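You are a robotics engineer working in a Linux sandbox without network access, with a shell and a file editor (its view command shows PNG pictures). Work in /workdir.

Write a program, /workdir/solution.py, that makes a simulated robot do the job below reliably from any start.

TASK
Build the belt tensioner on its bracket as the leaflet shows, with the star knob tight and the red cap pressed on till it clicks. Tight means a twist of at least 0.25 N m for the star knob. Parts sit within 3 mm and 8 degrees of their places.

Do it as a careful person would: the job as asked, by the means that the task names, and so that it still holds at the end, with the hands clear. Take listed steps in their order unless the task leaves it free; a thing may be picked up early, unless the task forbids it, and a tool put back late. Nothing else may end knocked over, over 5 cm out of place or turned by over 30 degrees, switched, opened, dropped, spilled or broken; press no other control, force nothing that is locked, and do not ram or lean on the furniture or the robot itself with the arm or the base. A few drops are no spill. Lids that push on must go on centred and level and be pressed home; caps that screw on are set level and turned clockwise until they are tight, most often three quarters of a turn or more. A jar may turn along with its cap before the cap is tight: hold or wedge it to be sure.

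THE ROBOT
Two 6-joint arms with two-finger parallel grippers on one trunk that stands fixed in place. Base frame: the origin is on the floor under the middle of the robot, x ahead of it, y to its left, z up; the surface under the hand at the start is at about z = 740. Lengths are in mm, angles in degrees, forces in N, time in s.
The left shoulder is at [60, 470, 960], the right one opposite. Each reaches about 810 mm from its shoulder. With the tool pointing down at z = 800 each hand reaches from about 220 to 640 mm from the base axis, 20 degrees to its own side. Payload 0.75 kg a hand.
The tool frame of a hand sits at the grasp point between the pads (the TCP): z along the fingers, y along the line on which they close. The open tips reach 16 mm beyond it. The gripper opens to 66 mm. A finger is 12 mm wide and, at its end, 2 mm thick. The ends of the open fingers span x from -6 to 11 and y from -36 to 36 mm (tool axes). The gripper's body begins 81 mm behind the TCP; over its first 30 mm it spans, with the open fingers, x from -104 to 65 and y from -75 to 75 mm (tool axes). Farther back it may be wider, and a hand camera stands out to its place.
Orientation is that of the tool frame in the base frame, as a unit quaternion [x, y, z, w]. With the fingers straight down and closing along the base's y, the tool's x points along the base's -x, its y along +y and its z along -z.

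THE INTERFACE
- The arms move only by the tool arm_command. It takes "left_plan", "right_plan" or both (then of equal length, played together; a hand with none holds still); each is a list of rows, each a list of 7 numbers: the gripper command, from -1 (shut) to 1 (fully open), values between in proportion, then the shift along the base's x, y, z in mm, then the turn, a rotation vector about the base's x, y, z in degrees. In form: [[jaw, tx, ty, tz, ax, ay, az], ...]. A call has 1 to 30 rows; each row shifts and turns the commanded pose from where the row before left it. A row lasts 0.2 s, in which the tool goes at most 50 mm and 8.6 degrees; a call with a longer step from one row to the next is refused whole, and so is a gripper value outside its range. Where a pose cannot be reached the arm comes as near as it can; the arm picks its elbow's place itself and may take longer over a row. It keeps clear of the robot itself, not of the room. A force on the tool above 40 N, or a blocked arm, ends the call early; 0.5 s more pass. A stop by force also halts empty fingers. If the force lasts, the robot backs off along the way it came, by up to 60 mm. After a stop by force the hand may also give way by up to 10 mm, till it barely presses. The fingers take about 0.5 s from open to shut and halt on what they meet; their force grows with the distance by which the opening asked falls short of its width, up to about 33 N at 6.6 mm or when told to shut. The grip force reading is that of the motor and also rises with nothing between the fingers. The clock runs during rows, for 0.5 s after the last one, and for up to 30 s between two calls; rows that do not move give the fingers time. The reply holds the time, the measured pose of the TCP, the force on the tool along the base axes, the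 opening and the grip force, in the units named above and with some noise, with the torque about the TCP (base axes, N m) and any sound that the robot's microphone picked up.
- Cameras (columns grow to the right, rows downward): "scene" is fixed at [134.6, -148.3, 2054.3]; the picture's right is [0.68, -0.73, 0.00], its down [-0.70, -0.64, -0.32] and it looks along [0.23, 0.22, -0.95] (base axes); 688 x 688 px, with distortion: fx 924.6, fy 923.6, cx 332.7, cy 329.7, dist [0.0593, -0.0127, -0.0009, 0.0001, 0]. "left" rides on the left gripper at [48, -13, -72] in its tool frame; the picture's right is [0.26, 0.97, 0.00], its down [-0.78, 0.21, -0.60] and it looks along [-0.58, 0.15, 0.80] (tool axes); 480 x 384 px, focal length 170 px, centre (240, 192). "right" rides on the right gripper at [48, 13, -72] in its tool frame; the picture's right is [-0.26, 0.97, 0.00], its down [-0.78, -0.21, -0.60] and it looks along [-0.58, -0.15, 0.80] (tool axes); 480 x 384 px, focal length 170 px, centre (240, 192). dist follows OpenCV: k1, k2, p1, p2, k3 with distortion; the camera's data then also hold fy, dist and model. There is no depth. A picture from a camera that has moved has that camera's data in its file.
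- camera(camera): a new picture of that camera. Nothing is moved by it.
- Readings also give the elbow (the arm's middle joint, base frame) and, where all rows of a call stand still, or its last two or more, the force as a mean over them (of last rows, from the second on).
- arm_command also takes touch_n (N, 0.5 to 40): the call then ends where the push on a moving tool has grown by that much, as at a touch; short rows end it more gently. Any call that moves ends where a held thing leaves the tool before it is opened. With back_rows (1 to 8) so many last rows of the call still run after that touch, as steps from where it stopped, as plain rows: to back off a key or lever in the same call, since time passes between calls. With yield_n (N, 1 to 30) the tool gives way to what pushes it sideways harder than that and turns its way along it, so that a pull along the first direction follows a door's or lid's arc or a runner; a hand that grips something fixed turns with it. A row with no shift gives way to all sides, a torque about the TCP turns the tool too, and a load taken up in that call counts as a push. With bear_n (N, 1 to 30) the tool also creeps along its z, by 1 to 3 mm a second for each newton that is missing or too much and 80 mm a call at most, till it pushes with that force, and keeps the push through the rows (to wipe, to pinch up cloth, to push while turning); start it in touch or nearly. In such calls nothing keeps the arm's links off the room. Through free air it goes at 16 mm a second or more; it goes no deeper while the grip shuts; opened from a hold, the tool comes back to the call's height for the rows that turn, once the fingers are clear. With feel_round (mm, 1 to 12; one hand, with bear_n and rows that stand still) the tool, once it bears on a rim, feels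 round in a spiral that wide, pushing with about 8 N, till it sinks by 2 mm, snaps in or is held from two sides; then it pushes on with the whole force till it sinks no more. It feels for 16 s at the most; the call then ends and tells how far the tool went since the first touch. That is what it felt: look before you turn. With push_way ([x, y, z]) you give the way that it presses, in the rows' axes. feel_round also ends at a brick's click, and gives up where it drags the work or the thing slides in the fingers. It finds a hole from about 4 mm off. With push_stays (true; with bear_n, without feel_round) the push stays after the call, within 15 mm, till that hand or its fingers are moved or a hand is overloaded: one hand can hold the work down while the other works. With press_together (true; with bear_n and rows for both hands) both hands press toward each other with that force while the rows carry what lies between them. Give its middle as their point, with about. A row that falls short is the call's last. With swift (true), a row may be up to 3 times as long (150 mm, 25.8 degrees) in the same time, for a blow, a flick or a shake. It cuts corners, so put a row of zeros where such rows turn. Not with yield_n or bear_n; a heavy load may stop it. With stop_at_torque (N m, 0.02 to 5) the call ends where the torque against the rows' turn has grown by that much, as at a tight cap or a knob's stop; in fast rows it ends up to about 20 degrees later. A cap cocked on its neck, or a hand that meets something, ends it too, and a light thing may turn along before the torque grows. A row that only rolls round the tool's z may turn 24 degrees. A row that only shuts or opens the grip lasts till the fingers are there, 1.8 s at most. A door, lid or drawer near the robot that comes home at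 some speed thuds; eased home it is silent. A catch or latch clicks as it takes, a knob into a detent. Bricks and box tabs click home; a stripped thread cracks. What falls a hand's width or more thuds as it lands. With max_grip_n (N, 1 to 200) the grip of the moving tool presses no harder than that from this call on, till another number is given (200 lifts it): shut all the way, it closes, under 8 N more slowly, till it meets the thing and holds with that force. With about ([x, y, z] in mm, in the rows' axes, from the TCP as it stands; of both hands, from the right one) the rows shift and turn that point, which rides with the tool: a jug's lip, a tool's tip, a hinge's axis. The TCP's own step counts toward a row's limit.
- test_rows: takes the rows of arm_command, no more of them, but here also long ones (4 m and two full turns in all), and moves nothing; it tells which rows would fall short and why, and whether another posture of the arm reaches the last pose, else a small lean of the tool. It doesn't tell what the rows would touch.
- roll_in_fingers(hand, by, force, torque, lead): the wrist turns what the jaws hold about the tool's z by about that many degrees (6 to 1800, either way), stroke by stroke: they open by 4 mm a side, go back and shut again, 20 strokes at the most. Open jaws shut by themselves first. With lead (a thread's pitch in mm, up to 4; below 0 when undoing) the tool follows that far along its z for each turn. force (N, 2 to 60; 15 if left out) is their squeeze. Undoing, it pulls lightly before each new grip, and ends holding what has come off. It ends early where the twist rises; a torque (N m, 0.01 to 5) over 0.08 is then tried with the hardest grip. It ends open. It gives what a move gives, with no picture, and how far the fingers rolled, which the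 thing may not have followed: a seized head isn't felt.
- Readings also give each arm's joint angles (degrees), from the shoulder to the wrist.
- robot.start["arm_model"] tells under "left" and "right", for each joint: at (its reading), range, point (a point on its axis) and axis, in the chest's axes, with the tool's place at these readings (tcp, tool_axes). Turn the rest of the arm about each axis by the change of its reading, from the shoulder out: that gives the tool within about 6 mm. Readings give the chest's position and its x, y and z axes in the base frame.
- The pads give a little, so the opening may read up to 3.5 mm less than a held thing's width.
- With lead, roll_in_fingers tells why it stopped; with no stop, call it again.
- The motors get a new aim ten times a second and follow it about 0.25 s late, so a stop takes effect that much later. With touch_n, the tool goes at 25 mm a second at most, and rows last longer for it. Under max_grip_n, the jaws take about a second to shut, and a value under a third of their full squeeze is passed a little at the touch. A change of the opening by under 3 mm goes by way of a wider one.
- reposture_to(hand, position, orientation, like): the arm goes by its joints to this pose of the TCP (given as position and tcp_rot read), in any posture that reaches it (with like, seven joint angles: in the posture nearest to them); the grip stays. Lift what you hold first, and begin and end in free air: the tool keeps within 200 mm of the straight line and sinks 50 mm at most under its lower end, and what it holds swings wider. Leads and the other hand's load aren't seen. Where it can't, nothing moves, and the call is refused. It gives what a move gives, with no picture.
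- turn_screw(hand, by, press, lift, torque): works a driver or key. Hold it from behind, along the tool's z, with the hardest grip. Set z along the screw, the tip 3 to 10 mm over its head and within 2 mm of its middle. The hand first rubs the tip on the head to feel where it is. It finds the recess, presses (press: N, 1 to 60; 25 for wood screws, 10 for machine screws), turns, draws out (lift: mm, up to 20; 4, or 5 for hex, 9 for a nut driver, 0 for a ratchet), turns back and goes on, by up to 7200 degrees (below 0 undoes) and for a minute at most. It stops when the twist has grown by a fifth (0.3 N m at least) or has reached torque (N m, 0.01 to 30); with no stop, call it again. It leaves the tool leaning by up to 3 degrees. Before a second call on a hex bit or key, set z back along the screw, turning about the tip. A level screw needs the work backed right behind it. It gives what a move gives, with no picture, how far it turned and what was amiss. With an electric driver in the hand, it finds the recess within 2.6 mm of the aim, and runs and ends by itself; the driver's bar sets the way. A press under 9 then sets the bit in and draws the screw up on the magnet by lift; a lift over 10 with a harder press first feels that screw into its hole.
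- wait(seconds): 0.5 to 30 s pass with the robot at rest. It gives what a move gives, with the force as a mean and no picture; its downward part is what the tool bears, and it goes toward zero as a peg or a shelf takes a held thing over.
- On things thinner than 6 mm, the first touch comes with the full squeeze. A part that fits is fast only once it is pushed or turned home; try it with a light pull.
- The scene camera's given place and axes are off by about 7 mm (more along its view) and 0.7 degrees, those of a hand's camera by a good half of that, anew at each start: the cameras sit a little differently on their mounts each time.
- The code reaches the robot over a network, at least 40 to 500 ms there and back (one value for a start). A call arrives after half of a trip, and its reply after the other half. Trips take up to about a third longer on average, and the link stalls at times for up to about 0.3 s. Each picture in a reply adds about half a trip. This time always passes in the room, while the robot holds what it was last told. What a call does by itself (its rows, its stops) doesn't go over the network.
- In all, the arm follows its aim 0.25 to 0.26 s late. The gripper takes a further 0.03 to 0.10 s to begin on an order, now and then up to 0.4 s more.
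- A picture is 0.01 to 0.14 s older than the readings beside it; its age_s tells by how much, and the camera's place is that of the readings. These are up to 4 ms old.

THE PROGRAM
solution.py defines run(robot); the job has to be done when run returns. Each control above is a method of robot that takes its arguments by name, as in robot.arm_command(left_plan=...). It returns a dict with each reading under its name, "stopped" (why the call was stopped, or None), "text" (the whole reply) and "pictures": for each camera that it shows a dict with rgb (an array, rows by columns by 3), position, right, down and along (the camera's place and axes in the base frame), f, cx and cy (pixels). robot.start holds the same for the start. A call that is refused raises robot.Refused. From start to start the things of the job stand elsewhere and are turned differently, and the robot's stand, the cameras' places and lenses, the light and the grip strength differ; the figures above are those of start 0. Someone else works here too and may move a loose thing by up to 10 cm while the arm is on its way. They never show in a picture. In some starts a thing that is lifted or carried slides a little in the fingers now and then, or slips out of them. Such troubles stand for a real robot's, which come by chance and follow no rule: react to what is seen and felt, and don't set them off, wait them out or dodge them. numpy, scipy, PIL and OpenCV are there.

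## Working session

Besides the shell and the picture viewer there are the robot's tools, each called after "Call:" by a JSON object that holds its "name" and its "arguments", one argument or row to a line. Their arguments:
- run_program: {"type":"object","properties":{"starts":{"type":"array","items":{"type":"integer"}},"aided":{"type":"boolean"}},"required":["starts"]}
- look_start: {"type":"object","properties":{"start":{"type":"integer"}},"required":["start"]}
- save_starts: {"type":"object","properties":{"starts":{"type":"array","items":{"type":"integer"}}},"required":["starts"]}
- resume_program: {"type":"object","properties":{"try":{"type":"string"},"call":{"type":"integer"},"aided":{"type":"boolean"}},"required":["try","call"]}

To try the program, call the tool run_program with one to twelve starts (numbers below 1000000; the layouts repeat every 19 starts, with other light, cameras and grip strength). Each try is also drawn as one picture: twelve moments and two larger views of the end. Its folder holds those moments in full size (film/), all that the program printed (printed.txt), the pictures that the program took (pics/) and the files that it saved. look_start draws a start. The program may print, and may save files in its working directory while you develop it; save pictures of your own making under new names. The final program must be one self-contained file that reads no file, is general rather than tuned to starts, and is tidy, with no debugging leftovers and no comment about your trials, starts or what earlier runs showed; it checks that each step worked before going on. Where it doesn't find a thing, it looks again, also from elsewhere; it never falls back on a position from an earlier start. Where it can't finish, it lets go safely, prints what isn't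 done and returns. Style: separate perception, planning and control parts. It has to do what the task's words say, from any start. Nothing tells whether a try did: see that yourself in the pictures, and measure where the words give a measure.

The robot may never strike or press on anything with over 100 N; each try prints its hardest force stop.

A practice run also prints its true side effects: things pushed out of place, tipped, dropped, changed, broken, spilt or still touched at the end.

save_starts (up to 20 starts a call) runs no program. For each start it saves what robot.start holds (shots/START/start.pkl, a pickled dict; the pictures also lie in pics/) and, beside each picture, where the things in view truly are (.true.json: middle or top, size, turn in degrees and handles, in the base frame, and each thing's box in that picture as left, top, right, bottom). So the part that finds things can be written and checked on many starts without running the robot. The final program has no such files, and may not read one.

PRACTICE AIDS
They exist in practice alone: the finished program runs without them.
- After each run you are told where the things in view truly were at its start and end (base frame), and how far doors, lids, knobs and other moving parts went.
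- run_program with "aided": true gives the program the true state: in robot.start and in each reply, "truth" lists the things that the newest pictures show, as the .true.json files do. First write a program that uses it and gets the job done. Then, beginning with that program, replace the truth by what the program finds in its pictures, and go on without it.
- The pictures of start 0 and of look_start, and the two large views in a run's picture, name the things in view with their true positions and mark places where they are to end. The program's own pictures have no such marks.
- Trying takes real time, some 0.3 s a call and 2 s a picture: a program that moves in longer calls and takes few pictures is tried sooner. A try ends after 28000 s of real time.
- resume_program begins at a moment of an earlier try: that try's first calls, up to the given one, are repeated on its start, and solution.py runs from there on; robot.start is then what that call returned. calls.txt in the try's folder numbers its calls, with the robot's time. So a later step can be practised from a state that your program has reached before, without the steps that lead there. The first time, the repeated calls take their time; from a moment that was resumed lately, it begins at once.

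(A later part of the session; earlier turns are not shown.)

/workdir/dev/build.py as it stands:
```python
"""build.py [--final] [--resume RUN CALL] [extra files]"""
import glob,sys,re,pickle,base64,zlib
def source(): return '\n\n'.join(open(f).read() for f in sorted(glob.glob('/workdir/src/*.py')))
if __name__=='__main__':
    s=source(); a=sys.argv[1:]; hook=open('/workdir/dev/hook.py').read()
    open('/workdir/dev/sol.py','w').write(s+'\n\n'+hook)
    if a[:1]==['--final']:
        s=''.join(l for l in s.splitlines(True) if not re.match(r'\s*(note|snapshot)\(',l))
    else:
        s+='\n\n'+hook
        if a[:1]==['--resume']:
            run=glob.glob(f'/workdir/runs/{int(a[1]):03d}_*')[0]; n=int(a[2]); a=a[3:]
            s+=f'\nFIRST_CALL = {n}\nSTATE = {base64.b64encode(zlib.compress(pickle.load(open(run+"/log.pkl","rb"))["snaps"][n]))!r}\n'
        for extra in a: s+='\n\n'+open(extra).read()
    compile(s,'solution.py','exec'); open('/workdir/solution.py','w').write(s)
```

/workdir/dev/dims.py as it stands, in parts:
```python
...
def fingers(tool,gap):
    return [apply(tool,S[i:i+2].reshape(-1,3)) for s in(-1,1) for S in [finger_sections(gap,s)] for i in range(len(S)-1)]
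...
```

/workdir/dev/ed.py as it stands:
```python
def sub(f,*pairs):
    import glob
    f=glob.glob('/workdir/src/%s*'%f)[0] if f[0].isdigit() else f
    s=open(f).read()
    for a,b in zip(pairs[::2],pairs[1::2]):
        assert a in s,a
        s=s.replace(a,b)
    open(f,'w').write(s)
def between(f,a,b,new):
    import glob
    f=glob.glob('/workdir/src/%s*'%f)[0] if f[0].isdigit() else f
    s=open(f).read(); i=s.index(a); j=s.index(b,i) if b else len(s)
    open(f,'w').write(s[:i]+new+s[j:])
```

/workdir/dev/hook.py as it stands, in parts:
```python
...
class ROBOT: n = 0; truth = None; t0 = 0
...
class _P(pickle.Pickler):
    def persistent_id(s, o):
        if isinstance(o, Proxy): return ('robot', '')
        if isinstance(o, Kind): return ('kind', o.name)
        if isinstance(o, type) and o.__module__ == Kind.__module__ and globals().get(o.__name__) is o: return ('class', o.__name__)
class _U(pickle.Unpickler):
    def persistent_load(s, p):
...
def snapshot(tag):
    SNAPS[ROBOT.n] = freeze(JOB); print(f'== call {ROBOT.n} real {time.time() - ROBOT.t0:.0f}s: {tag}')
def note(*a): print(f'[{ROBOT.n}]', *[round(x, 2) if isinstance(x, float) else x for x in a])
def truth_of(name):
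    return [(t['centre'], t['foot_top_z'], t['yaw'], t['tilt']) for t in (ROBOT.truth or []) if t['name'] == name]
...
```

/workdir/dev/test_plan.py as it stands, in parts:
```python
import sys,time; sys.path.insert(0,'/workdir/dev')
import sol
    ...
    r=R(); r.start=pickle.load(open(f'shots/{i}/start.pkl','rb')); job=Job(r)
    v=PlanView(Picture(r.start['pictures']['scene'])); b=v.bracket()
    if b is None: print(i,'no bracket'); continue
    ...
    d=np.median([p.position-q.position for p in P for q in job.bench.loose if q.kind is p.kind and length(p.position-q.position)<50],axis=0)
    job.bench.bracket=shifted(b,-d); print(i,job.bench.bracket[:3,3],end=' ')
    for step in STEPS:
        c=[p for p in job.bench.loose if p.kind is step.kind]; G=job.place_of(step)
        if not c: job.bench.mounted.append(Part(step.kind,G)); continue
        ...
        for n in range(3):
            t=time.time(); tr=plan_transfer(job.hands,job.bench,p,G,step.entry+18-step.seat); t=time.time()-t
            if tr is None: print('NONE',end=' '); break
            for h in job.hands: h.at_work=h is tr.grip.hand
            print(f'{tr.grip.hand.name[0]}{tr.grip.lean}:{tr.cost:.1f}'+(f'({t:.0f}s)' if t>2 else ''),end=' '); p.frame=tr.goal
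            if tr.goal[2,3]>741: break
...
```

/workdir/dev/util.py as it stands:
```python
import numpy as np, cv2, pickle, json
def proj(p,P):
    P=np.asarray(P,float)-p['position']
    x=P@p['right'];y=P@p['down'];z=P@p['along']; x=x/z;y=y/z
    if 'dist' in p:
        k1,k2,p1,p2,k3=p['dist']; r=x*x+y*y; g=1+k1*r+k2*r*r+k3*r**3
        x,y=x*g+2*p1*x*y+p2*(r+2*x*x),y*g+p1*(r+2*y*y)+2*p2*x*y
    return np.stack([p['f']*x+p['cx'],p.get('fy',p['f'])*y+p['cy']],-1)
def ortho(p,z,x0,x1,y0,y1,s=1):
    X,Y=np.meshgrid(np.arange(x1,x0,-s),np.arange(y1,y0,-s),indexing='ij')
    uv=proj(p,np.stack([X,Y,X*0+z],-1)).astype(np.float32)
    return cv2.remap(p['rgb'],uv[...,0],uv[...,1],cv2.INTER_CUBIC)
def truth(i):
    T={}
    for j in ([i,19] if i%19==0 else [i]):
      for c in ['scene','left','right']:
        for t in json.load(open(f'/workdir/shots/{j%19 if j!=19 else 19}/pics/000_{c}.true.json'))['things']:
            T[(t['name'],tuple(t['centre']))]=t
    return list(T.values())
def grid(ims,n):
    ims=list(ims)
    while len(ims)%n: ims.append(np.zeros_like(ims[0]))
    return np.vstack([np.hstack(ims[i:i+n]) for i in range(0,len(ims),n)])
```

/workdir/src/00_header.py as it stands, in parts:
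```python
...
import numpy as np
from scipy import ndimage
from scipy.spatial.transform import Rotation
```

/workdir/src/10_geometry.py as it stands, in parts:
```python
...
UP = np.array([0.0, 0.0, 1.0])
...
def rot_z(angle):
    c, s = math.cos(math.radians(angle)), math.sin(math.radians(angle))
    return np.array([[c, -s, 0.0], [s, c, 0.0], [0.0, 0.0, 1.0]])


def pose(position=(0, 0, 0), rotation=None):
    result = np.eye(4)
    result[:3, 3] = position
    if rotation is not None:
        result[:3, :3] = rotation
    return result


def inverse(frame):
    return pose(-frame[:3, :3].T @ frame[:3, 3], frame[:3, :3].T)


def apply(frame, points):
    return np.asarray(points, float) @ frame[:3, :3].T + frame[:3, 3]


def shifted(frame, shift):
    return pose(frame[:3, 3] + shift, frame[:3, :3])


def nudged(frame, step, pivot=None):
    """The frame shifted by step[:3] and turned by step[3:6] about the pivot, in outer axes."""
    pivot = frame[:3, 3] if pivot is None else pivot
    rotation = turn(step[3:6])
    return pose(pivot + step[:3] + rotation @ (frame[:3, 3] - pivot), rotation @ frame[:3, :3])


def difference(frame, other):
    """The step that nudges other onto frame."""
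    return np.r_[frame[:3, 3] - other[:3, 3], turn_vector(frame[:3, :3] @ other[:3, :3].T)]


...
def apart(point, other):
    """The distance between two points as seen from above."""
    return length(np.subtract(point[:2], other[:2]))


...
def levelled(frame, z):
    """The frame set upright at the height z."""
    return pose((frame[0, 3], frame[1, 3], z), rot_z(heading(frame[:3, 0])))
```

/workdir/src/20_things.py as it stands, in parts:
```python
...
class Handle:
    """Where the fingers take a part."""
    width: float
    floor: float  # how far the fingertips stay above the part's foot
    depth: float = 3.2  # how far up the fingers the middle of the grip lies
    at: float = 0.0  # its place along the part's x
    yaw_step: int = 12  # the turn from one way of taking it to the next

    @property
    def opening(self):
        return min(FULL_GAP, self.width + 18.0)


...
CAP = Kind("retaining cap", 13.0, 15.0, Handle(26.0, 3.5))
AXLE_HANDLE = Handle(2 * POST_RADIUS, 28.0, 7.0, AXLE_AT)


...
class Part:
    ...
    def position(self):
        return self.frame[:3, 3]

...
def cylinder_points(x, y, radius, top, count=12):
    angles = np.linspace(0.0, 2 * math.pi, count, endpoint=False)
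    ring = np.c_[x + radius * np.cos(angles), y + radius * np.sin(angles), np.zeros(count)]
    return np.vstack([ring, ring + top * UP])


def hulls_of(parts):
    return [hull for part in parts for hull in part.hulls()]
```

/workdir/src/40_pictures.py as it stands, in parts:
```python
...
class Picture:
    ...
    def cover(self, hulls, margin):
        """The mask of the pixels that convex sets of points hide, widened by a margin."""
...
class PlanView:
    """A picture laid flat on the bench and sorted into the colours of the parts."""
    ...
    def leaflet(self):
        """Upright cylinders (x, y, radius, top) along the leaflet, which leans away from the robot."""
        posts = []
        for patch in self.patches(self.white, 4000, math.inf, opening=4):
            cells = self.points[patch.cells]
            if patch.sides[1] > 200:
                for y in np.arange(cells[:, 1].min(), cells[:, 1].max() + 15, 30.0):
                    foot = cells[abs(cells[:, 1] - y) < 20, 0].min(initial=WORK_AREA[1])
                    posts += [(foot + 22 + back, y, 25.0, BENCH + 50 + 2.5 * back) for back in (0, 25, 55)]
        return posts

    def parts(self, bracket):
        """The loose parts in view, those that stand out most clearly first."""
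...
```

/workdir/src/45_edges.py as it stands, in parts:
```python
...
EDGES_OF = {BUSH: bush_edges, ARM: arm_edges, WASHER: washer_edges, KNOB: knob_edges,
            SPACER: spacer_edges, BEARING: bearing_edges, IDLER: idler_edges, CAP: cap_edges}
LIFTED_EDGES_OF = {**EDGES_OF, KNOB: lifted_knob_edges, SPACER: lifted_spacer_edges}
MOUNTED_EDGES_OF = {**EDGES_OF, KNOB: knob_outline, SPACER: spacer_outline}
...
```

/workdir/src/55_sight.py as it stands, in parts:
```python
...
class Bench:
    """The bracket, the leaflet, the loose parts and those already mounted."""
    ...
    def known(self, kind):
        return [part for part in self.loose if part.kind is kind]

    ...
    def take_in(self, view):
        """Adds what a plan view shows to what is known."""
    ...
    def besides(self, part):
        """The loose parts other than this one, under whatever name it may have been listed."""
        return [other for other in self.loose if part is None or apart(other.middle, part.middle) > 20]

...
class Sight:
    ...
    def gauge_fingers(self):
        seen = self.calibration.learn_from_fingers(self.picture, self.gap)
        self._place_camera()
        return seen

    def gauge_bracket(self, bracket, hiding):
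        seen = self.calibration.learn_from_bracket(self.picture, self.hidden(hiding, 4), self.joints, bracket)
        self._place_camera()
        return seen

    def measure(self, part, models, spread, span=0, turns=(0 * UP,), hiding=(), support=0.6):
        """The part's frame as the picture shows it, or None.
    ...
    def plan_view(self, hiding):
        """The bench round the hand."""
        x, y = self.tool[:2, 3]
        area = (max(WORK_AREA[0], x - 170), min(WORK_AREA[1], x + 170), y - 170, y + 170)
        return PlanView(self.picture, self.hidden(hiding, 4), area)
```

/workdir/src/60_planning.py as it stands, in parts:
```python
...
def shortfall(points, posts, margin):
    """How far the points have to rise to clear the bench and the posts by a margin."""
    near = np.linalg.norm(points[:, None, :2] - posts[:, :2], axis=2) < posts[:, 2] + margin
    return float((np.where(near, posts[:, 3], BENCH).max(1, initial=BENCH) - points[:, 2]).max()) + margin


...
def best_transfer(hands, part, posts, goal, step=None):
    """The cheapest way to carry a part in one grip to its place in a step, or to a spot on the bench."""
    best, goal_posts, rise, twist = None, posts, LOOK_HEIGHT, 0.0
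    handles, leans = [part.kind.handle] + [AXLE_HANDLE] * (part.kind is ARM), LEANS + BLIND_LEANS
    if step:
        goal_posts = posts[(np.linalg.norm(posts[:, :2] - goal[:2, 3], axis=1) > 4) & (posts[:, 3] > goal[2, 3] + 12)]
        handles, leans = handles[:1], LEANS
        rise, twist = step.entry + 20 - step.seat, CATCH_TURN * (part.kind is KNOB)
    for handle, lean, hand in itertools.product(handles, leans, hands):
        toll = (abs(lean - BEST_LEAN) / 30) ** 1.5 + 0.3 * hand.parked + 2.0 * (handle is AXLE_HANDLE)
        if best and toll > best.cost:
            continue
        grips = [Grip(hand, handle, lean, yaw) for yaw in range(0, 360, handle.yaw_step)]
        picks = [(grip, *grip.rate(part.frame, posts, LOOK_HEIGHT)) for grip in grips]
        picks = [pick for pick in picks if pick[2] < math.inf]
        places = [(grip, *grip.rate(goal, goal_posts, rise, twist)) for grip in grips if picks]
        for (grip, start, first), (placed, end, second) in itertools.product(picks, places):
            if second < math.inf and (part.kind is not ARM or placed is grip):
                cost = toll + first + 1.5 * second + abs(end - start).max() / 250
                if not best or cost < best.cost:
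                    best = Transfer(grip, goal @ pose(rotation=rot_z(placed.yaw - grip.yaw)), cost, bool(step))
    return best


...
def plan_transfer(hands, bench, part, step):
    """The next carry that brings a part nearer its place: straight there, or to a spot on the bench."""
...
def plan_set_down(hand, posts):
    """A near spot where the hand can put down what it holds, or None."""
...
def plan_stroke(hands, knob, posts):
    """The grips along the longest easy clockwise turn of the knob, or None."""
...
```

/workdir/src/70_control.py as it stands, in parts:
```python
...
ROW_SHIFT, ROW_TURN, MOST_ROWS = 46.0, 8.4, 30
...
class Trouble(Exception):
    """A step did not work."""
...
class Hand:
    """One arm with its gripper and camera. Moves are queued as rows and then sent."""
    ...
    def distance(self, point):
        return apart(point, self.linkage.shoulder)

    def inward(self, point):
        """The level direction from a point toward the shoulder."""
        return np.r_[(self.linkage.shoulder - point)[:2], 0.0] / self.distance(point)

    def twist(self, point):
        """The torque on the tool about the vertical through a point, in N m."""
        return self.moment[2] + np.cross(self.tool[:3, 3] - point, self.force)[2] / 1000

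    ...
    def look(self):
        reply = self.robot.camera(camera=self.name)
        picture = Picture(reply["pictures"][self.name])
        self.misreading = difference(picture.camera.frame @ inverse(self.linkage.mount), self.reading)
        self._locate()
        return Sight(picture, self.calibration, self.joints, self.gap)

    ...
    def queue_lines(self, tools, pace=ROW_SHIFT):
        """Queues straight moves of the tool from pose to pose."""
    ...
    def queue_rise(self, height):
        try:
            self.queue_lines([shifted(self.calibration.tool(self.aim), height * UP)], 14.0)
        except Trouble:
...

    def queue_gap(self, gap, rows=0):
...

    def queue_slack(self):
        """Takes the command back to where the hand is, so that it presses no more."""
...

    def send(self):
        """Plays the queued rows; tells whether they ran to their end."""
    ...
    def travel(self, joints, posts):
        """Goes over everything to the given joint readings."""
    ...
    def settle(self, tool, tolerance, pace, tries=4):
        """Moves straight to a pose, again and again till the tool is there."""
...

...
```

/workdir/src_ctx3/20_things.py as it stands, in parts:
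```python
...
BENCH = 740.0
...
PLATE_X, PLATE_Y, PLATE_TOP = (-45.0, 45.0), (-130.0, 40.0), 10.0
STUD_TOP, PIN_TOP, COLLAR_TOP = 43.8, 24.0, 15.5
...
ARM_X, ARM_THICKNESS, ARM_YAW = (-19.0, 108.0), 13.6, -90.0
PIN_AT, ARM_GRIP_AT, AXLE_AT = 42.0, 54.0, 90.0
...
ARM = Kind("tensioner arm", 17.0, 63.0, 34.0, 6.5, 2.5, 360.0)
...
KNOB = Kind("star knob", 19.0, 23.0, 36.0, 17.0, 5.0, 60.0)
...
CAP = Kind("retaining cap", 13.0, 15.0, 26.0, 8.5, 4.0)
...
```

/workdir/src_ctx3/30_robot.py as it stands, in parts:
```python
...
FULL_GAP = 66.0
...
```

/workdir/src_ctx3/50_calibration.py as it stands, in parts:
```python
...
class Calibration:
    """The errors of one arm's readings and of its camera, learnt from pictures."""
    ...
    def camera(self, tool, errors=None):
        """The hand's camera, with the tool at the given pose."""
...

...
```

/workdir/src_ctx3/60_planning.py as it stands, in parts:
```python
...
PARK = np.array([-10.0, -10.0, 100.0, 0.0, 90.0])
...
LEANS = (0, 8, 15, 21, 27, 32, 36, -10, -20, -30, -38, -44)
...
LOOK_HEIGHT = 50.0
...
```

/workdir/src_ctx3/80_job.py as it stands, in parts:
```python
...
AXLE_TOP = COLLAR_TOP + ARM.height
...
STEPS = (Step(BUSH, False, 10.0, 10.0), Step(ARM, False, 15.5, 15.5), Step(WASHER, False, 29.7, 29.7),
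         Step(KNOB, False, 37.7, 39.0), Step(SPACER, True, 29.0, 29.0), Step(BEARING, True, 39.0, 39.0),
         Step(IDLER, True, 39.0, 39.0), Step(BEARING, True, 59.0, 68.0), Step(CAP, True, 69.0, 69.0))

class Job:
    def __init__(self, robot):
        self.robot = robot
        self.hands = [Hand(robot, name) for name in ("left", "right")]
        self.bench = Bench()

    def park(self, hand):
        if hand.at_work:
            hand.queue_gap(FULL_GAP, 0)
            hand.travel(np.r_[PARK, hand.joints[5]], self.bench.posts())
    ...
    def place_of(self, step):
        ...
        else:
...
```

```bash
cd /workdir && rm src/80_job.py && sed -i 's/BENCH + 50 + 2.5 \* back/BENCH + 50 + 2 * back/' src/40_pictures.py && cat > src/80_scout.py <<'EOF'
# =====================================================================================
# The job: looking for things
# =====================================================================================

# Views of the bracket: how far short of it and how high, the tool's lean and turn, the gap.
CALIBRATION_VIEWS = ((30.0, 100.0, -15.0, 180.0, 34.0), (20.0, 80.0, 27.0, 60.0, FULL_GAP),
                     (60.0, 150.0, 20.0, 20.0, 48.0), (0.0, 70.0, 27.0, 20.0, FULL_GAP))
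SEARCH_SPOTS = [np.array([x, y, BENCH]) for x in (330.0, 560.0) for y in (-450, -270, -90, 90, 270, 450)]


class Scout:
    """Moves the hands so that the cameras can see."""

    def __init__(self, robot, hands, bench):
        self.robot, self.hands, self.bench = robot, hands, bench

    def park(self, hand):
        if not hand.parked:
            hand.queue_gap(FULL_GAP)
            hand.travel(np.r_[PARK, np.clip(hand.joints[5], -160, 160)], self.bench.posts())
            hand.parked = True

    def engage(self, hand):
        """Gives the bench to one hand alone."""
        for other in self.hands:
            if other is not hand:
                self.park(other)
        hand.parked = False
        if not hand.calibrated and self.bench.bracket is not None:
            self.calibrate(hand)

    def calibrate(self, hand):
        bracket, posts = self.bench.bracket, self.bench.posts()
        middle = apply(bracket, (0.0, np.mean(PLATE_Y), 0.0))
        beyond, seen = max(0.0, hand.distance(middle) - 660.0), 0
        for short, height, lean, aside, gap in CALIBRATION_VIEWS:
            point = middle + (beyond + short) * hand.inward(middle) + height * UP
            point[2] += max(0.0, shortfall(point[None], posts, 26.0 if seen else 50.0))
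            joints = plan_view(hand, point, posts, lean, aside)
            if joints is not None:
                hand.queue_gap(gap)
                hand.travel(joints, posts)
                sight = hand.look()
                seen += all([sight.gauge_fingers(), sight.gauge_bracket(bracket, hulls_of(self.bench.mounted))])
                note('calibrate', hand.name, seen, fits(2))
        note(hand.calibration.errors[:24])
        if seen < 2:
            hand.calibration = Calibration(hand.linkage, hand.calibration.lens)
            raise Trouble(f"the {hand.name} hand does not see the bracket")
        hand.calibrated = True

    def look_at(self, hand, point, height, short=0.0):
        """A picture from that height, taken that far short of the point or as near as the arm reaches."""
        self.engage(hand)
        posts = self.bench.posts()
        for back in np.arange(short, 300.0, 25.0):
            joints = plan_view(hand, np.r_[point[:2], BENCH + height] + back * hand.inward(point), posts)
            if joints is not None:
                break
        hand.queue_gap(FULL_GAP)
        hand.travel(joints, posts)
        return hand.look()

    def overview(self):
        for hand in self.hands:
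            self.park(hand)
        picture = Picture(self.robot.camera(camera="scene")["pictures"]["scene"])
        view = PlanView(picture, picture.cover(hulls_of(self.bench.mounted), 1))
        self.bench.leaflet = view.leaflet()
        self.bench.take_in(view)
        note('overview', None if self.bench.bracket is None else self.bench.bracket[:2, 3], listing(self.bench.loose))

    def search(self, satisfied, near=None):
        """Looks from ever other places till the bench is known well enough; tells whether it is."""
        spots = sorted(SEARCH_SPOTS, key=lambda spot: (spot[1] < 0, abs(spot[1])) if near is None else apart(spot, near))
        for spot in [near] * (near is not None) + [None] + spots:
            if satisfied():
                break
            if spot is None:
                self.overview()
            else:
                hand = min(self.hands, key=lambda hand: hand.distance(spot) + 100 * hand.parked)
                self.bench.take_in(self.look_at(hand, spot, 125.0).plan_view(hulls_of(self.bench.mounted)))
                note('searched', spot, listing(self.bench.loose))
        return satisfied()

    def locate(self, sight, part, span):
        """Measures a loose part, which may have been moved; forgets it if the picture does not show it."""
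        kind, hiding = part.kind, hulls_of(self.bench.mounted)
        view = sight.plan_view(hiding)
        guesses = [part] + [other for other in view.parts(self.bench.bracket) if other.kind is kind]
        if kind is ARM:
            guesses += [Part(ARM, guess.frame @ pose((sum(ARM_X), 0, 0), rot_z(180.0))) for guess in guesses]
        turns = [yaw * UP for yaw in {KNOB: (-15, 0, 15, 30), ARM: (-5, 0, 5)}.get(kind, (0,))]
        spread = (15.0, 15.0, 0.6, 0.2, 0.2, 0.01 if kind.round else 20.0)
        self.bench.loose.remove(part)
        for guess in guesses:
            frame = sight.measure(guess, EDGES_OF, spread, span, turns, hiding, 0.75)
            note('locate', kind.name, fits(), guess.position, None if frame is None else difference(frame, guess.frame), truth_of(kind.name))
            if frame is not None and abs(frame[2, 3] - guess.position[2]) < 4:
                part.frame = levelled(frame, frame[2, 3])
                self.bench.loose = [part] + self.bench.besides(part)
                return True
        return False
EOF
cat > src/85_carry.py <<'EOF'
# =====================================================================================
# The job: taking, carrying and putting down
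# =====================================================================================


class Porter:
    """Brings loose parts into a hand."""

    def __init__(self, scout):
        self.scout, self.hands, self.bench = scout, scout.hands, scout.bench
        self.last_seen = {}

    def check_hold(self, hand, sight):
        """Measures how the part really lies in the fingers."""
        part = hand.held
        part.frame = sight.tool @ hand.first_hold
        closing, upright = sight.tool[:3, 1], part.frame[:3, 2]
        axes = np.c_[np.cross(closing, upright), closing, upright]
        spread = linalg.block_diag(axes * (4.0, 1.0, 1.5), axes * (0.7, 2.0, 0.01 if part.kind.round else 4.0))
        frame = sight.measure(part, LIFTED_EDGES_OF, spread, 16)
        note('hold', fits(), hand.gap, None if frame is None else difference(frame, part.frame).reshape(2, 3) @ axes)
        if frame is None:
            raise Trouble(f"the {part.kind.name} does not lie right in the fingers")
        hand.hold, part.frame = inverse(sight.tool) @ frame, frame

    def close_on(self, part, grip):
        """Comes down round a part and takes it."""
        hand, tool = grip.hand, grip.tool(part.frame)
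        hand.queue_gap(grip.handle.opening)
        if grip.handle.floor:
            hand.settle(tool, 1.6, 10.0)
        else:
            hand.settle(shifted(tool, 2.5 * UP), 1.8, 10.0)
            hand.push([shifted(tool, -2.0 * UP)], 4.0)
        note('at grip', difference(hand.tool, tool))
        hand.pressing = True
        hand.queue_gap(0.0, 2)
        hand.send()
        note('closed', hand.gap, ROBOT.last[hand.name + '_gripper_force'], difference(hand.tool, tool))
        if abs(hand.gap + 1.0 - grip.handle.width) > 4.5:
            raise Trouble(f"the fingers missed the {part.kind.name}")
        hold = inverse(hand.tool) @ part.frame
        hold[1, 3] -= apply(hold, (grip.handle.at, 0.0, grip.handle.floor))[1]
        hand.held, hand.grip, hand.hold, hand.first_hold = part, grip, hold, hold

    def pick(self, part, grip):
        """Lifts a part off the bench; tells whether it still lay where it was."""
        hand, was = grip.hand, part.middle
        above = (AXLE_TOP - COLLAR_TOP if grip.handle is AXLE_HANDLE else part.kind.height) - grip.handle.floor + 14
        hand.travel(hand.calibration.joints(shifted(grip.tool(part.frame), above * UP)), self.bench.posts())
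        if not grip.blind and not (self.scout.locate(hand.look(), part, 12) and apart(part.middle, was) < 5):
            return False
        self.close_on(part, grip)
        self.bench.loose.remove(part)
        hand.queue_slack()
        hand.queue_rise(24.0)
        hand.send()
        if not grip.blind and grip.handle is not AXLE_HANDLE:
            self.check_hold(hand, hand.look())
        return True

    def release(self, hand, rise):
        """Lets go without a jerk and draws the fingers up."""
        hand.held = None
        hand.queue_slack()
        hand.queue_gap(min(FULL_GAP, hand.gap + 17.0), 2)
        hand.queue_rise(rise)
        hand.queue_gap(FULL_GAP, 1)
        hand.send()

    def put_down(self, hand, spot):
        part, tool = hand.held, spot @ inverse(hand.hold)
        hand.travel(hand.calibration.joints(shifted(tool, 19.0 * UP)), self.bench.posts())
        hand.settle(shifted(tool, 6.0 * UP), 3.0, 8.0)
        hand.push([shifted(tool, -3.5 * UP)], 4.0)
        note('put down', part.position)
        self.release(hand, 40.0)
        part.frame = levelled(part.frame, BENCH)
        self.bench.loose.insert(0, part)

    def plan(self, part, step):
        """The next carry, with its hand calibrated and free to work; or None."""
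        while True:
            transfer = plan_transfer(self.hands, self.bench, part, step)
            hand = transfer.grip.hand if transfer else min(self.hands, key=lambda hand: hand.distance(part.middle))
            note('plan', step.kind.name, hand.name, transfer and (transfer.grip.lean, transfer.grip.yaw, transfer.goal[:3, 3], round(transfer.cost, 2)))
            if hand.calibrated:
                return hand, transfer
            self.scout.engage(hand)

    def approach(self, part, step):
        """Takes a close look at a part, if possible from above the grip that is to take it."""
        hand, transfer = self.plan(part, step)
        if not transfer or transfer.grip.blind or transfer.grip.handle is AXLE_HANDLE:
            return hand, self.scout.look_at(hand, part.middle, 85.0)
        self.scout.engage(hand)
        hand.queue_gap(FULL_GAP)
        hand.travel(hand.calibration.joints(shifted(transfer.grip.tool(part.frame), LOOK_HEIGHT * UP)),
                    self.bench.posts())
        return hand, hand.look()

    def fetch(self, step):
        """Gets the step's part into a hand that can mount it; gives the hand and the part's goal."""
        kind = step.kind
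        for _ in range(8):
            last = self.last_seen.get(step)
            if not self.scout.search(lambda: self.bench.known(kind), last and last.middle):
                raise Trouble(f"no {kind.name} is to be seen")
            part = self.last_seen[step] = self.bench.known(kind)[0]
            hand, sight = self.approach(part, step)
            if not self.scout.locate(sight, part, 40):
                continue
            taker, transfer = self.plan(part, step)
            if not transfer:
                self.bench.loose = []
                raise Trouble(f"no hand can take the {kind.name} where it lies")
            if taker is hand and self.pick(part, transfer.grip):
                if transfer.mounts:
                    return hand, transfer.goal
                self.put_down(hand, transfer.goal)
        raise Trouble(f"the {kind.name} could not be taken")
EOF
cat > src/90_job.py <<'EOF'
# =====================================================================================
# The job: mounting the parts
# =====================================================================================

TIGHT = 0.25  # N m
MOST_TURN = 2700.0  # well beyond the length of the knob's thread
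MOST_PUSH = 24.0  # how far the command may lie beyond a cap that has not clicked yet
ATTEMPTS = 6


class Job:
    def __init__(self, robot):
        self.robot, self.bench = robot, Bench()
        self.hands = [Hand(robot, name) for name in ("left", "right")]
        self.scout = Scout(robot, self.hands, self.bench)
        self.porter = Porter(self.scout)

    def take_aim(self, hand, step, goal):
        """Measures the held part and its post in one picture; gives the part's goal anew."""
        sight, mounted = hand.look(), self.bench.mounted
        sight.gauge_bracket(self.bench.bracket, hulls_of(mounted + [hand.held]))
        note('bracket', fits(), difference(sight.tool @ hand.hold, hand.held.frame)[:3])
        self.porter.check_hold(hand, sight)
        if step.on_axle:
            self.gauge_arm(sight, mounted[2:] + [hand.held])
        return pose(self.bench.place_of(step)[:3, 3], goal[:3, :3])

    def gauge_arm(self, sight, hiding):
        arm = self.bench.mounted[1]
        frame = sight.measure(arm, EDGES_OF, (0.5, 0.5, 0.2, 0.1, 0.1, 0.7), hiding=hulls_of(hiding))
        note('arm', fits(), None if frame is None else difference(frame, arm.frame))
        if frame is not None:
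            arm.frame = levelled(frame, arm.position[2])

    def lower(self, hand, goal, entry, floor):
        """Lets the held part down its post, wiggling it where it sticks; tells whether it got down."""
        part = hand.held
        level = shifted(hand.tool, np.r_[goal[:2, 3], 0.0] - part.position)
        steer, stalls = 0.4 * (part.position[:2] - goal[:2, 3]), 0
        for _ in range(30):
            before, off = part.position[2], apart(goal[:3, 3], part.position)
            if before < floor + (3.0 if stalls else 1.2) or stalls > 5:
                break
            stride = 14.0 if before < entry - 5 and not stalls else 3.0 if before > entry + 2.5 and off > 1.0 else 8.0
            centre = np.r_[steer, max(before - stride, floor - 4.5) - 0.5 * stalls]
            wiggle = [rot_z(angle)[:, 0] * (0.4 + 0.4 * stalls) for angle in range(0, 360, 60) if stalls]
            for aside in [np.zeros(3)] + wiggle:
                hand.queue_lines([shifted(level, centre + aside)], 3.0)
            hand.push([shifted(level, centre)], 3.0)
            steer = np.clip(steer + 0.5 * (goal[:2, 3] - part.position[:2]), -4.0, 4.0)
            stalls = stalls + 1 if before - part.position[2] < 1.0 and stride > 3 else 0
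            note('down', centre[2] - floor, part.position - np.r_[goal[:2, 3], floor], hand.force)
        return part.position[2] < floor + 4.5

    def start_thread(self, hand, goal):
        """Turns the knob on the stud's end; tells whether it then holds against a light pull."""
        turned = [nudged(hand.tool, np.r_[-5.0 * UP, -angle * UP], goal[:3, 3])
                  for angle in np.linspace(0.0, CATCH_TURN, 7)]
        hand.push(turned, 6.0)
        before = hand.tool
        hand.push([shifted(before, 9.0 * UP)], 3.0)
        note('pull', hand.tool[2, 3] - before[2, 3], hand.force)
        return hand.tool[2, 3] - before[2, 3] < 4.5

    def press_till_click(self, hand):
        """Pushes down ever harder; tells whether the cap was heard to click."""
        start, hand.sounds = hand.tool, [sound for sound in hand.sounds if sound in CLICKS]
        for push in np.arange(6.0, MOST_PUSH + 1, 3.0):
            if clicked(hand.sounds) or not hand.push([shifted(start, -push * UP)], 3.0):
                break
            note('press', push, hand.tool[:3, 3] - start[:3, 3], hand.force)
        return clicked(hand.sounds)

    def seat(self, hand, step, goal):
        """Brings the held part down its post and lets go of it."""
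        part = hand.held
        floor = BENCH + {KNOB: STUD_TOP - 0.5, CAP: step.seat + 1.5}.get(step.kind, step.seat + step.fall)

        def tool_over(height):
            return shifted(goal, (step.entry + height - step.seat) * UP) @ inverse(hand.hold)

        hand.travel(hand.calibration.joints(tool_over(19.0)), self.bench.posts())
        goal = self.take_aim(hand, step, goal)
        for _ in range(3):
            hand.settle(tool_over(7.0), 4.0, 6.0)
            goal, hand.sounds = self.take_aim(hand, step, goal), []
            note('off', difference(part.frame, goal))
            snapshot('aligned')
            if self.lower(hand, goal, BENCH + step.entry, floor) and (step.kind is not KNOB
                                                                      or self.start_thread(hand, goal)):
                break
            hand.queue_slack()
            hand.queue_rise(BENCH + step.entry + 9 - part.position[2])
            hand.send()
        else:
            raise Trouble(f"the {step.kind.name} does not go on")
        if step.kind is CAP:
            self.press_till_click(hand)
        self.porter.release(hand, max(step.entry + BENCH - floor, step.kind.height) - hand.grip.handle.floor + 12)
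        part.frame = levelled(pose(goal[:3, 3], part.frame[:3, :3]), goal[2, 3])
        return part

    def tighten(self, knob):
        """Turns the knob down stroke by stroke, till the twist stays well above that of running free."""
        grips = plan_stroke([hand for hand in self.hands if hand.calibrated], knob, self.bench.posts(knob))
        if not grips:
            raise Trouble("no hand can turn the star knob")
        hand, turned, twists, tight = grips[0].hand, 0.0, [], 0
        note('stroke', hand.name, grips[0].lean, len(grips))
        self.scout.engage(hand)
        posts = np.vstack([self.bench.posts(knob), (*knob.position[:2], KNOB.radius, BENCH + STUD_TOP + KNOB.height)])
        hand.travel(hand.calibration.joints(shifted(grips[0].tool(knob.frame), 30.0 * UP)), posts)
        hand.look().gauge_bracket(self.bench.bracket, hulls_of(self.bench.mounted + [knob]))
        note('bracket', fits())
        while tight < 3 and turned < MOST_TURN:
            proud = max(0.0, BENCH + STUD_TOP - 0.5 - THREAD_PITCH * turned / 360 - knob.position[2])
            deeper = min(4.0, max(0.0, turned - 1900.0) / 100)
            tools = [shifted(grip.tool(knob.frame), (proud - deeper) * UP) for grip in grips]
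            hand.queue_slack()
            hand.queue_gap(KNOB.handle.width + 15.0, 2)
            if turned:
                hand.queue_lines(tools[::-1])
            hand.settle(tools[0], 2.5, 10.0, 2)
            hand.queue_gap(0.0, 2)
            free = float(np.median(twists[:5])) if twists else 0.05
            piece = len(tools) if turned + 10 * len(tools) < 1400 and twists[-1:] < [free + 0.13] else 3
            for first in range(1, len(tools), piece):
                hand.push(tools[first:first + piece], ROW_SHIFT)
                turned += 10 * len(tools[first:first + piece])
                twists.append(hand.twist(knob.position))
                note('turned', turned, twists[-1], hand.gap, hand.force, difference(hand.tool, tools[:first + piece][-1]))
                if hand.gap < KNOB.handle.width - 7:
                    raise Trouble("the star knob is not on the stud")
                tight += twists[-1] > min(free, 0.1) + TIGHT
                if tight == 3:
                    break
        self.porter.release(hand, 30.0)
        return tight == 3

    def standing_proud(self, part, step):
        """How far a part that has been let go stands above its seat, or None if it is not on its post."""
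        hand = min(self.hands, key=lambda hand: hand.parked)
        post = cylinder_points(0.0, 0.0, POST_RADIUS, step.entry - step.seat - step.kind.height)
        hiding = [part.position + step.kind.height * UP + post] * int(post[-1, 2] > 0)
        spread = (0.6, 0.6, 8.0, 5.0 if step.kind is ARM else 1.0, 1.0, 0.01 if step.kind.round else 10.0)
        turns = [yaw * UP for yaw in ((-15, 0, 15, 30) if step.kind is KNOB else (0,))]
        for height, short in ((60.0, 90.0), (50.0, 50.0)):
            sight = self.scout.look_at(hand, part.middle, step.entry + height, short)
            sight.gauge_bracket(self.bench.bracket, hulls_of(self.bench.mounted + [part]))
            frame = sight.measure(part, MOUNTED_EDGES_OF, spread, 8, turns, hiding)
            note('seated', fits(2), None if frame is None else difference(frame, part.frame), truth_of(part.kind.name))
            if frame is not None:
                return frame[2, 3] - part.position[2]
        return None

    def mount(self, step):
        hand, goal = self.porter.fetch(step)
        part = self.seat(hand, step, goal)
        if step.kind is KNOB:
            snapshot('tighten')
            note('tight', self.tighten(part))
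        self.standing_proud(part, step)
        self.bench.mount(part)

    def make_safe(self):
        """Ends every push, puts down what is held and lifts the hands."""
        for hand in self.hands:
            if not hand.parked:
                hand.rows = []
                hand.queue_slack()
                if not hand.held:
                    hand.queue_gap(min(FULL_GAP, hand.gap + 17.0), 2)
                hand.queue_rise(20.0)
                hand.send()
                spot = hand.held and plan_set_down(hand, self.bench.posts())
                if spot is not None:
                    self.porter.put_down(hand, spot)

    def run(self):
        self.scout.search(self.bench.complete)
        for step in STEPS[len(self.bench.mounted):]:
            for _ in range(3):
                snapshot(step.kind.name)
                try:
                    self.mount(step)
                    break
                except Trouble as trouble:
                    print(f"Trouble: {trouble}.")
                    snapshot('trouble')
                    self.make_safe()
            else:
                break
        for hand in self.hands:
            self.scout.park(hand)
EOF
cat > /tmp/e.py <<'EOF'
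import sys; sys.path.insert(0,'/workdir/dev')
from ed import *
sub('00','from scipy import ndimage','from scipy import linalg, ndimage')
sub('90','''class Job:
''','''def clicked(sounds):
    """Whether the cap was heard to click home, and not to come off again."""
    return [sound for sound in sounds if sound in ("snap", "click", "pop")][-1:] in (["snap"], ["click"])


class Job:
''','start, hand.sounds = hand.tool, [sound for sound in hand.sounds if sound in CLICKS]','start = hand.tool')
sub('/workdir/dev/hook.py','''def truth_of''','''def fits(n=1): return ' '.join(f"{f['matched']}/{f['shown']}" for f in FITS[-n:])
def listing(parts): return [(p.kind.name.split()[-1], p.middle[:2].round()) for p in parts]
def truth_of''','''        if isinstance(o, Kind): return ('kind', o.name)
''','''        if isinstance(o, Kind): return ('kind', o.name)
        if o is AXLE_HANDLE: return ('class', 'AXLE_HANDLE')
''',"def note(*a): print(f'[{ROBOT.n}]', *[round(x, 2) if isinstance(x, float) else x for x in a])","def note(*a): print(f'[{ROBOT.n}]', *[round(x, 2) if isinstance(x, float) else x.ravel() if isinstance(x, np.ndarray) else x for x in a])")
sub('/workdir/dev/test_plan.py',"v=PlanView(Picture(r.start['pictures']['scene'])); b=v.bracket()","pic=Picture(r.start['pictures']['scene']); v=PlanView(pic,pic.cover([],0)); b=v.bracket()",
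"G=job.place_of(step)","G=job.bench.place_of(step)","p,G,step.entry+18-step.seat)","p,step)","job.bench.bracket=shifted(b,-d);","job.bench.bracket=shifted(b,-d); job.bench.leaflet=[np.array(p)-(*d[:2],0,0) for p in v.leaflet()]; print(len(job.bench.leaflet),end=' ');","h.at_work=h is tr.grip.hand","h.parked=h is not tr.grip.hand")
EOF
python3 /tmp/e.py; python3 dev/build.py; (python3 dev/test_plan.py 0 1 2 3 4 5 6 7 8 > /tmp/a.txt 2>&1 &  python3 dev/test_plan.py 9 10 11 12 13 14 15 16 17 18 > /tmp/b.txt 2>&1; wait); cat /tmp/a.txt /tmp/b.txt
```

```text
48 0 [519.04 144.83 740.  ] | bus l27:0.1 | arm l27:2.9(12s) l27:0.1 | was l27:0.2 | kno l27:0.2 | spa l21:0.2 | bea l27:0.1 | idl r-50:6.3 l27:0.4 | bea r36:0.8 | cap r36:0.6 
48 1 [519.57 194.34 740.  ] | bus l27:0.1 | arm l27:0.8 | was l27:0.3 | kno l27:0.1 | spa l36:0.6 | bea l27:0.1 | idl r27:1.9 l27:0.4 | bea l27:0.2 | cap l40:3.3 
45 2 [568.07  94.04 740.  ] | bus l27:0.1 | arm NONE | was l27:0.1 | kno l36:0.7 | spa r36:0.7 | bea l32:0.6 | idl r36:0.7 | bea r36:0.5 | cap r36:0.3 
48 3 [519.19  -4.86 740.  ] | bus l27:0.2 | arm r27:0.4 | was l27:0.4 | kno l36:0.6 | spa l-44:6.5 r27:0.4 | bea r27:0.2 | idl r27:0.1 | bea r27:0.2 | cap r27:0.2 
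4 no bracket
48 5 [521.98  87.02 740.  ] | bus l27:0.1 | arm l27:0.6 | was l27:0.2 | kno l27:0.1 | spa l27:0.2 | bea r27:0.4 | idl r27:0.1 | bea r27:0.3 | cap r27:0.1 
6 no bracket
42 7 [ 519.48 -103.75  740.  ] | bus l27:1.7 r27:0.4 | arm l15:2.2(10s) r27:0.4 | was r27:0.1 | kno r27:0.1 | spa r21:1.5 | bea r27:0.1 | idl r27:0.1 | bea r27:0.1 | cap r27:0.1 
48 8 [520.14  94.85 740.  ] | bus l27:0.2 | arm l27:1.8 l27:0.2 | was l27:0.1 | kno l27:0.3 | spa r36:3.2 | bea l27:0.6 | idl r27:0.5 | bea r27:0.2 | cap l27:0.5 
48 9 [519.05  -4.58 740.  ] | bus l27:0.1 | arm l27:2.3(6s) r21:0.6 | was l27:0.6 | kno l36:0.7 | spa r27:0.5 | bea r27:0.1 | idl r-44:6.5 r27:0.1 | bea r27:0.1 | cap r27:0.2 
48 10 [518.8   93.12 740.  ] | bus l32:0.3 | arm l27:0.2 | was l27:0.1 | kno l27:0.2 | spa l32:0.2 | bea l27:0.1 | idl r27:0.4 | bea r27:0.2 | cap r27:0.1 
48 11 [519.55  -4.6  740.  ] | bus r27:0.1 | arm l-20:3.0(11s) r27:0.4 | was l27:0.5 | kno l36:0.8 | spa r27:0.4 | bea r27:0.1 | idl r27:0.2 | bea r27:0.1 | cap l36:2.2 r27:0.4 
48 12 [520.37 143.75 740.  ] | bus l27:0.3 | arm l27:0.5 | was l27:0.1 | kno l27:0.1 | spa r36:0.7 | bea l27:0.4 | idl l27:0.1 | bea r36:0.6 | cap r36:0.6 
13 no bracket
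51 14 [518.45 142.76 740.  ] | bus l27:0.1 | arm l21:2.1(3s) l27:0.1 | was l27:0.1 | kno l27:0.1 | spa l27:0.1 | bea r36:0.7 | idl r36:0.3 | bea r36:0.6 | cap l27:0.4 
15 no bracket
48 16 [518.   192.76 740.  ] | bus l27:0.1 | arm l27:0.6 | was l27:0.1 | kno l27:0.2 | spa r36:4.2 l27:0.4 | bea r27:1.8 l27:0.4 | idl l27:0.1 | bea l27:0.1 | cap r27:1.9 l27:0.4 
17 no bracket
48 18 [519.83 145.77 740.  ] | bus l36:1.0 | arm l27:0.6 | was l27:0.1 | kno l27:0.1 | spa l27:0.1 | bea l27:0.1 | idl l27:0.1 | bea r36:0.8 | cap l27:0.5 
```

```bash
cd /workdir && cat > /tmp/e.py <<'EOF'
import sys; sys.path.insert(0,'/workdir/dev')
from ed import *
sub('20','''    yaw_step: int = 12  # the turn from one way of taking it to the next
''','''    yaw_step: int = 12  # the turn from one way of taking it to the next
    toll: float = 0.0  # how much worse it is than the best handle
''','''AXLE_HANDLE = Handle(2 * POST_RADIUS, 28.0, 7.0, AXLE_AT)
''','''BAR_HANDLES = [ARM.handle, replace(ARM.handle, at=38.0, toll=0.8), replace(ARM.handle, at=22.0, toll=2.0),
               replace(ARM.handle, at=8.0, toll=4.0)]
AXLE_HANDLE = Handle(2 * POST_RADIUS, 28.0, 7.0, AXLE_AT, toll=3.0)
''')
sub('60','''    handles, leans = [part.kind.handle] + [AXLE_HANDLE] * (part.kind is ARM), LEANS + BLIND_LEANS
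''','''    handles = BAR_HANDLES + [AXLE_HANDLE] * (not step) if part.kind is ARM else [part.kind.handle]
''','''        handles, leans = handles[:1], LEANS
''','','itertools.product(handles, leans, hands)','itertools.product(handles, LEANS if step else LEANS + BLIND_LEANS, hands)','2.0 * (handle is AXLE_HANDLE)','handle.toll')
sub('/workdir/dev/test_plan.py',"{tr.grip.lean}:","{tr.grip.lean}{\"@%d\"%tr.grip.handle.at if step.kind is ARM else \"\"}:")
EOF
python3 /tmp/e.py; python3 dev/build.py; (python3 dev/test_plan.py 0 2 7 > /tmp/a.txt 2>&1 &  python3 dev/test_plan.py 8 9 11 14 > /tmp/b.txt 2>&1; wait); cat /tmp/a.txt /tmp/b.txt
```

```text
48 0 [519.04 144.83 740.  ] | bus l27:0.1 | arm l27@90:3.5(17s) l27@54:0.1 | was l27:0.2 | kno l27:0.2 | spa l21:0.2 | bea l27:0.1 | idl r-50:6.3 l27:0.4 | bea r36:0.8 | cap r36:0.6 
45 2 [568.07  94.04 740.  ] | bus l27:0.1 | arm l27@54:4.4(7s) l36@22:2.7 | was l27:0.1 | kno l36:0.7 | spa r36:0.7 | bea l32:0.6 | idl r36:0.7 | bea r36:0.5 | cap r36:0.3 
42 7 [ 519.48 -103.75  740.  ] | bus l27:1.7 r27:0.4 | arm l15@54:2.2(9s) r27@54:0.4 | was r27:0.1 | kno r27:0.1 | spa r21:1.5 | bea r27:0.1 | idl r27:0.1 | bea r27:0.1 | cap r27:0.1 
48 8 [520.14  94.85 740.  ] | bus l27:0.2 | arm l27@54:1.8(4s) l27@54:0.2 | was l27:0.1 | kno l27:0.3 | spa r36:3.2 | bea l27:0.6 | idl r27:0.5 | bea r27:0.2 | cap l27:0.5 
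48 9 [519.05  -4.58 740.  ] | bus l27:0.1 | arm l27@54:2.3(5s) r21@54:0.6 | was l27:0.6 | kno l36:0.7 | spa r27:0.5 | bea r27:0.1 | idl r-44:6.5 r27:0.1 | bea r27:0.1 | cap r27:0.2 
48 11 [519.55  -4.6  740.  ] | bus r27:0.1 | arm l-20@54:3.0(8s) r27@54:0.4 | was l27:0.5 | kno l36:0.8 | spa r27:0.4 | bea r27:0.1 | idl r27:0.2 | bea r27:0.1 | cap l36:2.2 r27:0.4 
51 14 [518.45 142.76 740.  ] | bus l27:0.1 | arm l21@54:2.1(4s) l27@54:0.1 | was l27:0.1 | kno l27:0.1 | spa l27:0.1 | bea r36:0.7 | idl r36:0.3 | bea r36:0.6 | cap l27:0.4 
```

Call:
{"name": "run_program", "arguments": {
  "starts": [0,2],
  "aided": true
}}

```text
start 0: the program ran to its end; ended at 3 s after 1 calls; force stops 0; side effects: none; picture: runs/027_start0/film.png
truly, at the start (base frame, mm): flanged bush middle [408.0, 126.0, 750.0], turned 137.0 degrees; tensioner arm middle [625.0, 157.0, 771.0], turned -90.0 degrees; axle spacer middle [456.0, -21.0, 745.0], turned -93.0 degrees; sealed bearing middle [433.0, 35.0, 745.0], turned -161.0 degrees; flanged idler middle [611.0, 4.0, 755.0], turned -109.0 degrees; sealed bearing middle [503.0, -132.0, 745.0], turned 87.0 degrees; star knob middle [336.0, 283.0, 752.0], turned 171.0 degrees; retaining cap middle [383.0, -249.0, 747.0], turned 125.0 degrees
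truly, at the end (base frame, mm): flanged bush middle [408.0, 126.0, 750.0], turned 137.0 degrees; tensioner arm middle [625.0, 157.0, 771.0], turned -90.0 degrees; clamp washer middle [480.0, 419.0, 744.0], turned 0.0 degrees; axle spacer middle [456.0, -21.0, 745.0], turned -93.0 degrees; sealed bearing middle [433.0, 35.0, 745.0], turned -161.0 degrees; flanged idler middle [611.0, 4.0, 755.0], turned -109.0 degrees; sealed bearing middle [503.0, -132.0, 745.0], turned 87.0 degrees; star knob middle [336.0, 283.0, 752.0], turned 171.0 degrees; retaining cap middle [383.0, -249.0, 747.0], turned 125.0 degrees

start 2: the program ran to its end; ended at 3 s after 1 calls; force stops 0; side effects: none; picture: runs/027_start2/film.png
truly, at the start (base frame, mm): flanged bush middle [552.0, 210.0, 750.0], turned 112.0 degrees; tensioner arm middle [314.0, 172.0, 771.0], turned -37.0 degrees; clamp washer middle [371.0, 42.0, 744.0], turned -58.0 degrees; axle spacer middle [676.0, -377.0, 745.0], turned -65.0 degrees; sealed bearing middle [706.0, 253.0, 745.0], turned -31.0 degrees; flanged idler middle [588.0, -218.0, 755.0], turned 9.0 degrees; sealed bearing middle [588.0, -290.0, 745.0], turned 142.0 degrees; star knob middle [508.0, 511.0, 752.0], turned 52.0 degrees; retaining cap middle [481.0, 70.0, 747.0], turned 145.0 degrees
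truly, at the end (base frame, mm): flanged bush middle [552.0, 210.0, 750.0], turned 112.0 degrees; tensioner arm middle [314.0, 172.0, 771.0], turned -37.0 degrees; clamp washer middle [371.0, 42.0, 744.0], turned -58.0 degrees; axle spacer middle [676.0, -377.0, 745.0], turned -65.0 degrees; sealed bearing middle [706.0, 253.0, 745.0], turned -31.0 degrees; flanged idler middle [588.0, -218.0, 755.0], turned 9.0 degrees; sealed bearing middle [588.0, -290.0, 745.0], turned 142.0 degrees; star knob middle [508.0, 511.0, 752.0], turned 52.0 degrees; retaining cap middle [481.0, 70.0, 747.0], turned 145.0 degrees
```

```bash
cd /workdir && cat runs/027_start0/printed.txt | head -30
```

```text
Traceback (most recent call last):
  File "solution.py", line 1824, in run
    globals().get('experiment', Job.run)(JOB)
    ~~~~~~~~~~~~~~~~~~~~~~~~~~~~~~~~~~~~^^^^^
  File "solution.py", line 1758, in run
    self.scout.search(self.bench.complete)
    ~~~~~~~~~~~~~~~~~^^^^^^^^^^^^^^^^^^^^^
  File "solution.py", line 1424, in search
    self.overview()
    ~~~~~~~~~~~~~^^
  File "solution.py", line 1410, in overview
    self.park(hand)
    ~~~~~~~~~^^^^^^
  File "solution.py", line 1364, in park
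    hand.travel(np.r_[PARK, np.clip(hand.joints[5], -160, 160)], self.bench.posts())
    ~~~~~~~~~~~^^^^^^^^^^^^^^^^^^^^^^^^^^^^^^^^^^^^^^^^^^^^^^^^^^^^^^^^^^^^^^^^^^^^^
  File "solution.py", line 1327, in travel
    self.send()
    ~~~~~~~~~^^
  File "solution.py", line 1305, in send
    reply = self.robot.arm_command(**{f"{self.name}_plan": rows[first:first + MOST_ROWS]})
  File "solution.py", line 1785, in call
    H = {h.name: dict(command=h.command.copy(), aim=h.aim.copy(), drag=h.drag.copy(), pressing=h.pressing, errors=h.calibration.errors.copy()) for h in JOB.hands} if 'JOB' in globals() else {}
                                                                       ^^^^^^
AttributeError: 'Hand' object has no attribute 'drag'
== call 1 real 2s: end
                                                                                                                                                                                                                                                                                                                                                                                                                                                                                                                                                                                                                                                                                                                                                                                                                                                                                                                                                                                                                                                                                                                                                                                                                                                                                                                                                                                                                                                                                                                                                                                                                                                                                                  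                                                                                                                                                                                                                                                                                                                                                                                                                                                                                                                                                                                                                                                                                                                                                                                                                                                                                                                                                                                                                                                                                                                                                                                                                                                                                                                                                                                                                      
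```

```bash
cd /workdir && sed -i 's/drag=h.drag.copy()/drag=h.lag.drag.copy(), sizes=h.lag.sizes.copy()/' dev/hook.py && python3 dev/build.py && (python3 -m pyflakes solution.py 2>&1 | head)
```

```text
python3.13: No module named pyflakes
```

Call:
{"name": "run_program", "arguments": {
  "starts": [0,2],
  "aided": true
}}

```text
start 0: the program ran to its end; ended at 767 s after 329 calls; force stops 0; side effects: none; picture: runs/028_start0/film.png
truly, at the start (base frame, mm): flanged bush middle [408.0, 126.0, 750.0], turned 137.0 degrees; tensioner arm middle [625.0, 157.0, 771.0], turned -90.0 degrees; axle spacer middle [456.0, -21.0, 745.0], turned -93.0 degrees; sealed bearing middle [433.0, 35.0, 745.0], turned -161.0 degrees; flanged idler middle [611.0, 4.0, 755.0], turned -109.0 degrees; sealed bearing middle [503.0, -132.0, 745.0], turned 87.0 degrees; star knob middle [336.0, 283.0, 752.0], turned 171.0 degrees; retaining cap middle [383.0, -249.0, 747.0], turned 125.0 degrees
truly, at the end (base frame, mm): tensioner arm middle [521.0, 101.0, 787.0], turned -89.0 degrees; clamp washer middle [520.0, 144.0, 774.0], turned -50.0 degrees; sealed bearing middle [522.0, 56.0, 785.0], turned -153.0 degrees; flanged idler middle [522.0, 56.0, 795.0], turned -37.0 degrees; sealed bearing middle [521.0, 55.0, 805.0], turned 119.0 degrees; star knob middle [520.0, 145.0, 789.0], turned 58.0 degrees; retaining cap middle [522.0, 56.0, 818.0], turned -169.0 degrees

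start 2: the program ran to its end; ended at 639 s after 309 calls; force stops 0; side effects: none; picture: runs/028_start2/film.png
truly, at the start (base frame, mm): flanged bush middle [552.0, 210.0, 750.0], turned 112.0 degrees; tensioner arm middle [314.0, 172.0, 771.0], turned -37.0 degrees; clamp washer middle [371.0, 42.0, 744.0], turned -58.0 degrees; axle spacer middle [676.0, -377.0, 745.0], turned -65.0 degrees; sealed bearing middle [706.0, 253.0, 745.0], turned -31.0 degrees; flanged idler middle [588.0, -218.0, 755.0], turned 9.0 degrees; sealed bearing middle [588.0, -290.0, 745.0], turned 142.0 degrees; star knob middle [508.0, 511.0, 752.0], turned 52.0 degrees; retaining cap middle [481.0, 70.0, 747.0], turned 145.0 degrees
truly, at the end (base frame, mm): tensioner arm middle [570.0, 51.0, 787.0], turned -90.0 degrees; clamp washer middle [571.0, 95.0, 774.0], turned -54.0 degrees; sealed bearing middle [570.0, 5.0, 805.0], turned -52.0 degrees; flanged idler middle [569.0, 5.0, 795.0], turned 3.0 degrees; star knob middle [570.0, 95.0, 789.0], turned -25.0 degrees; retaining cap middle [570.0, 5.0, 818.0], turned 126.0 degrees
```

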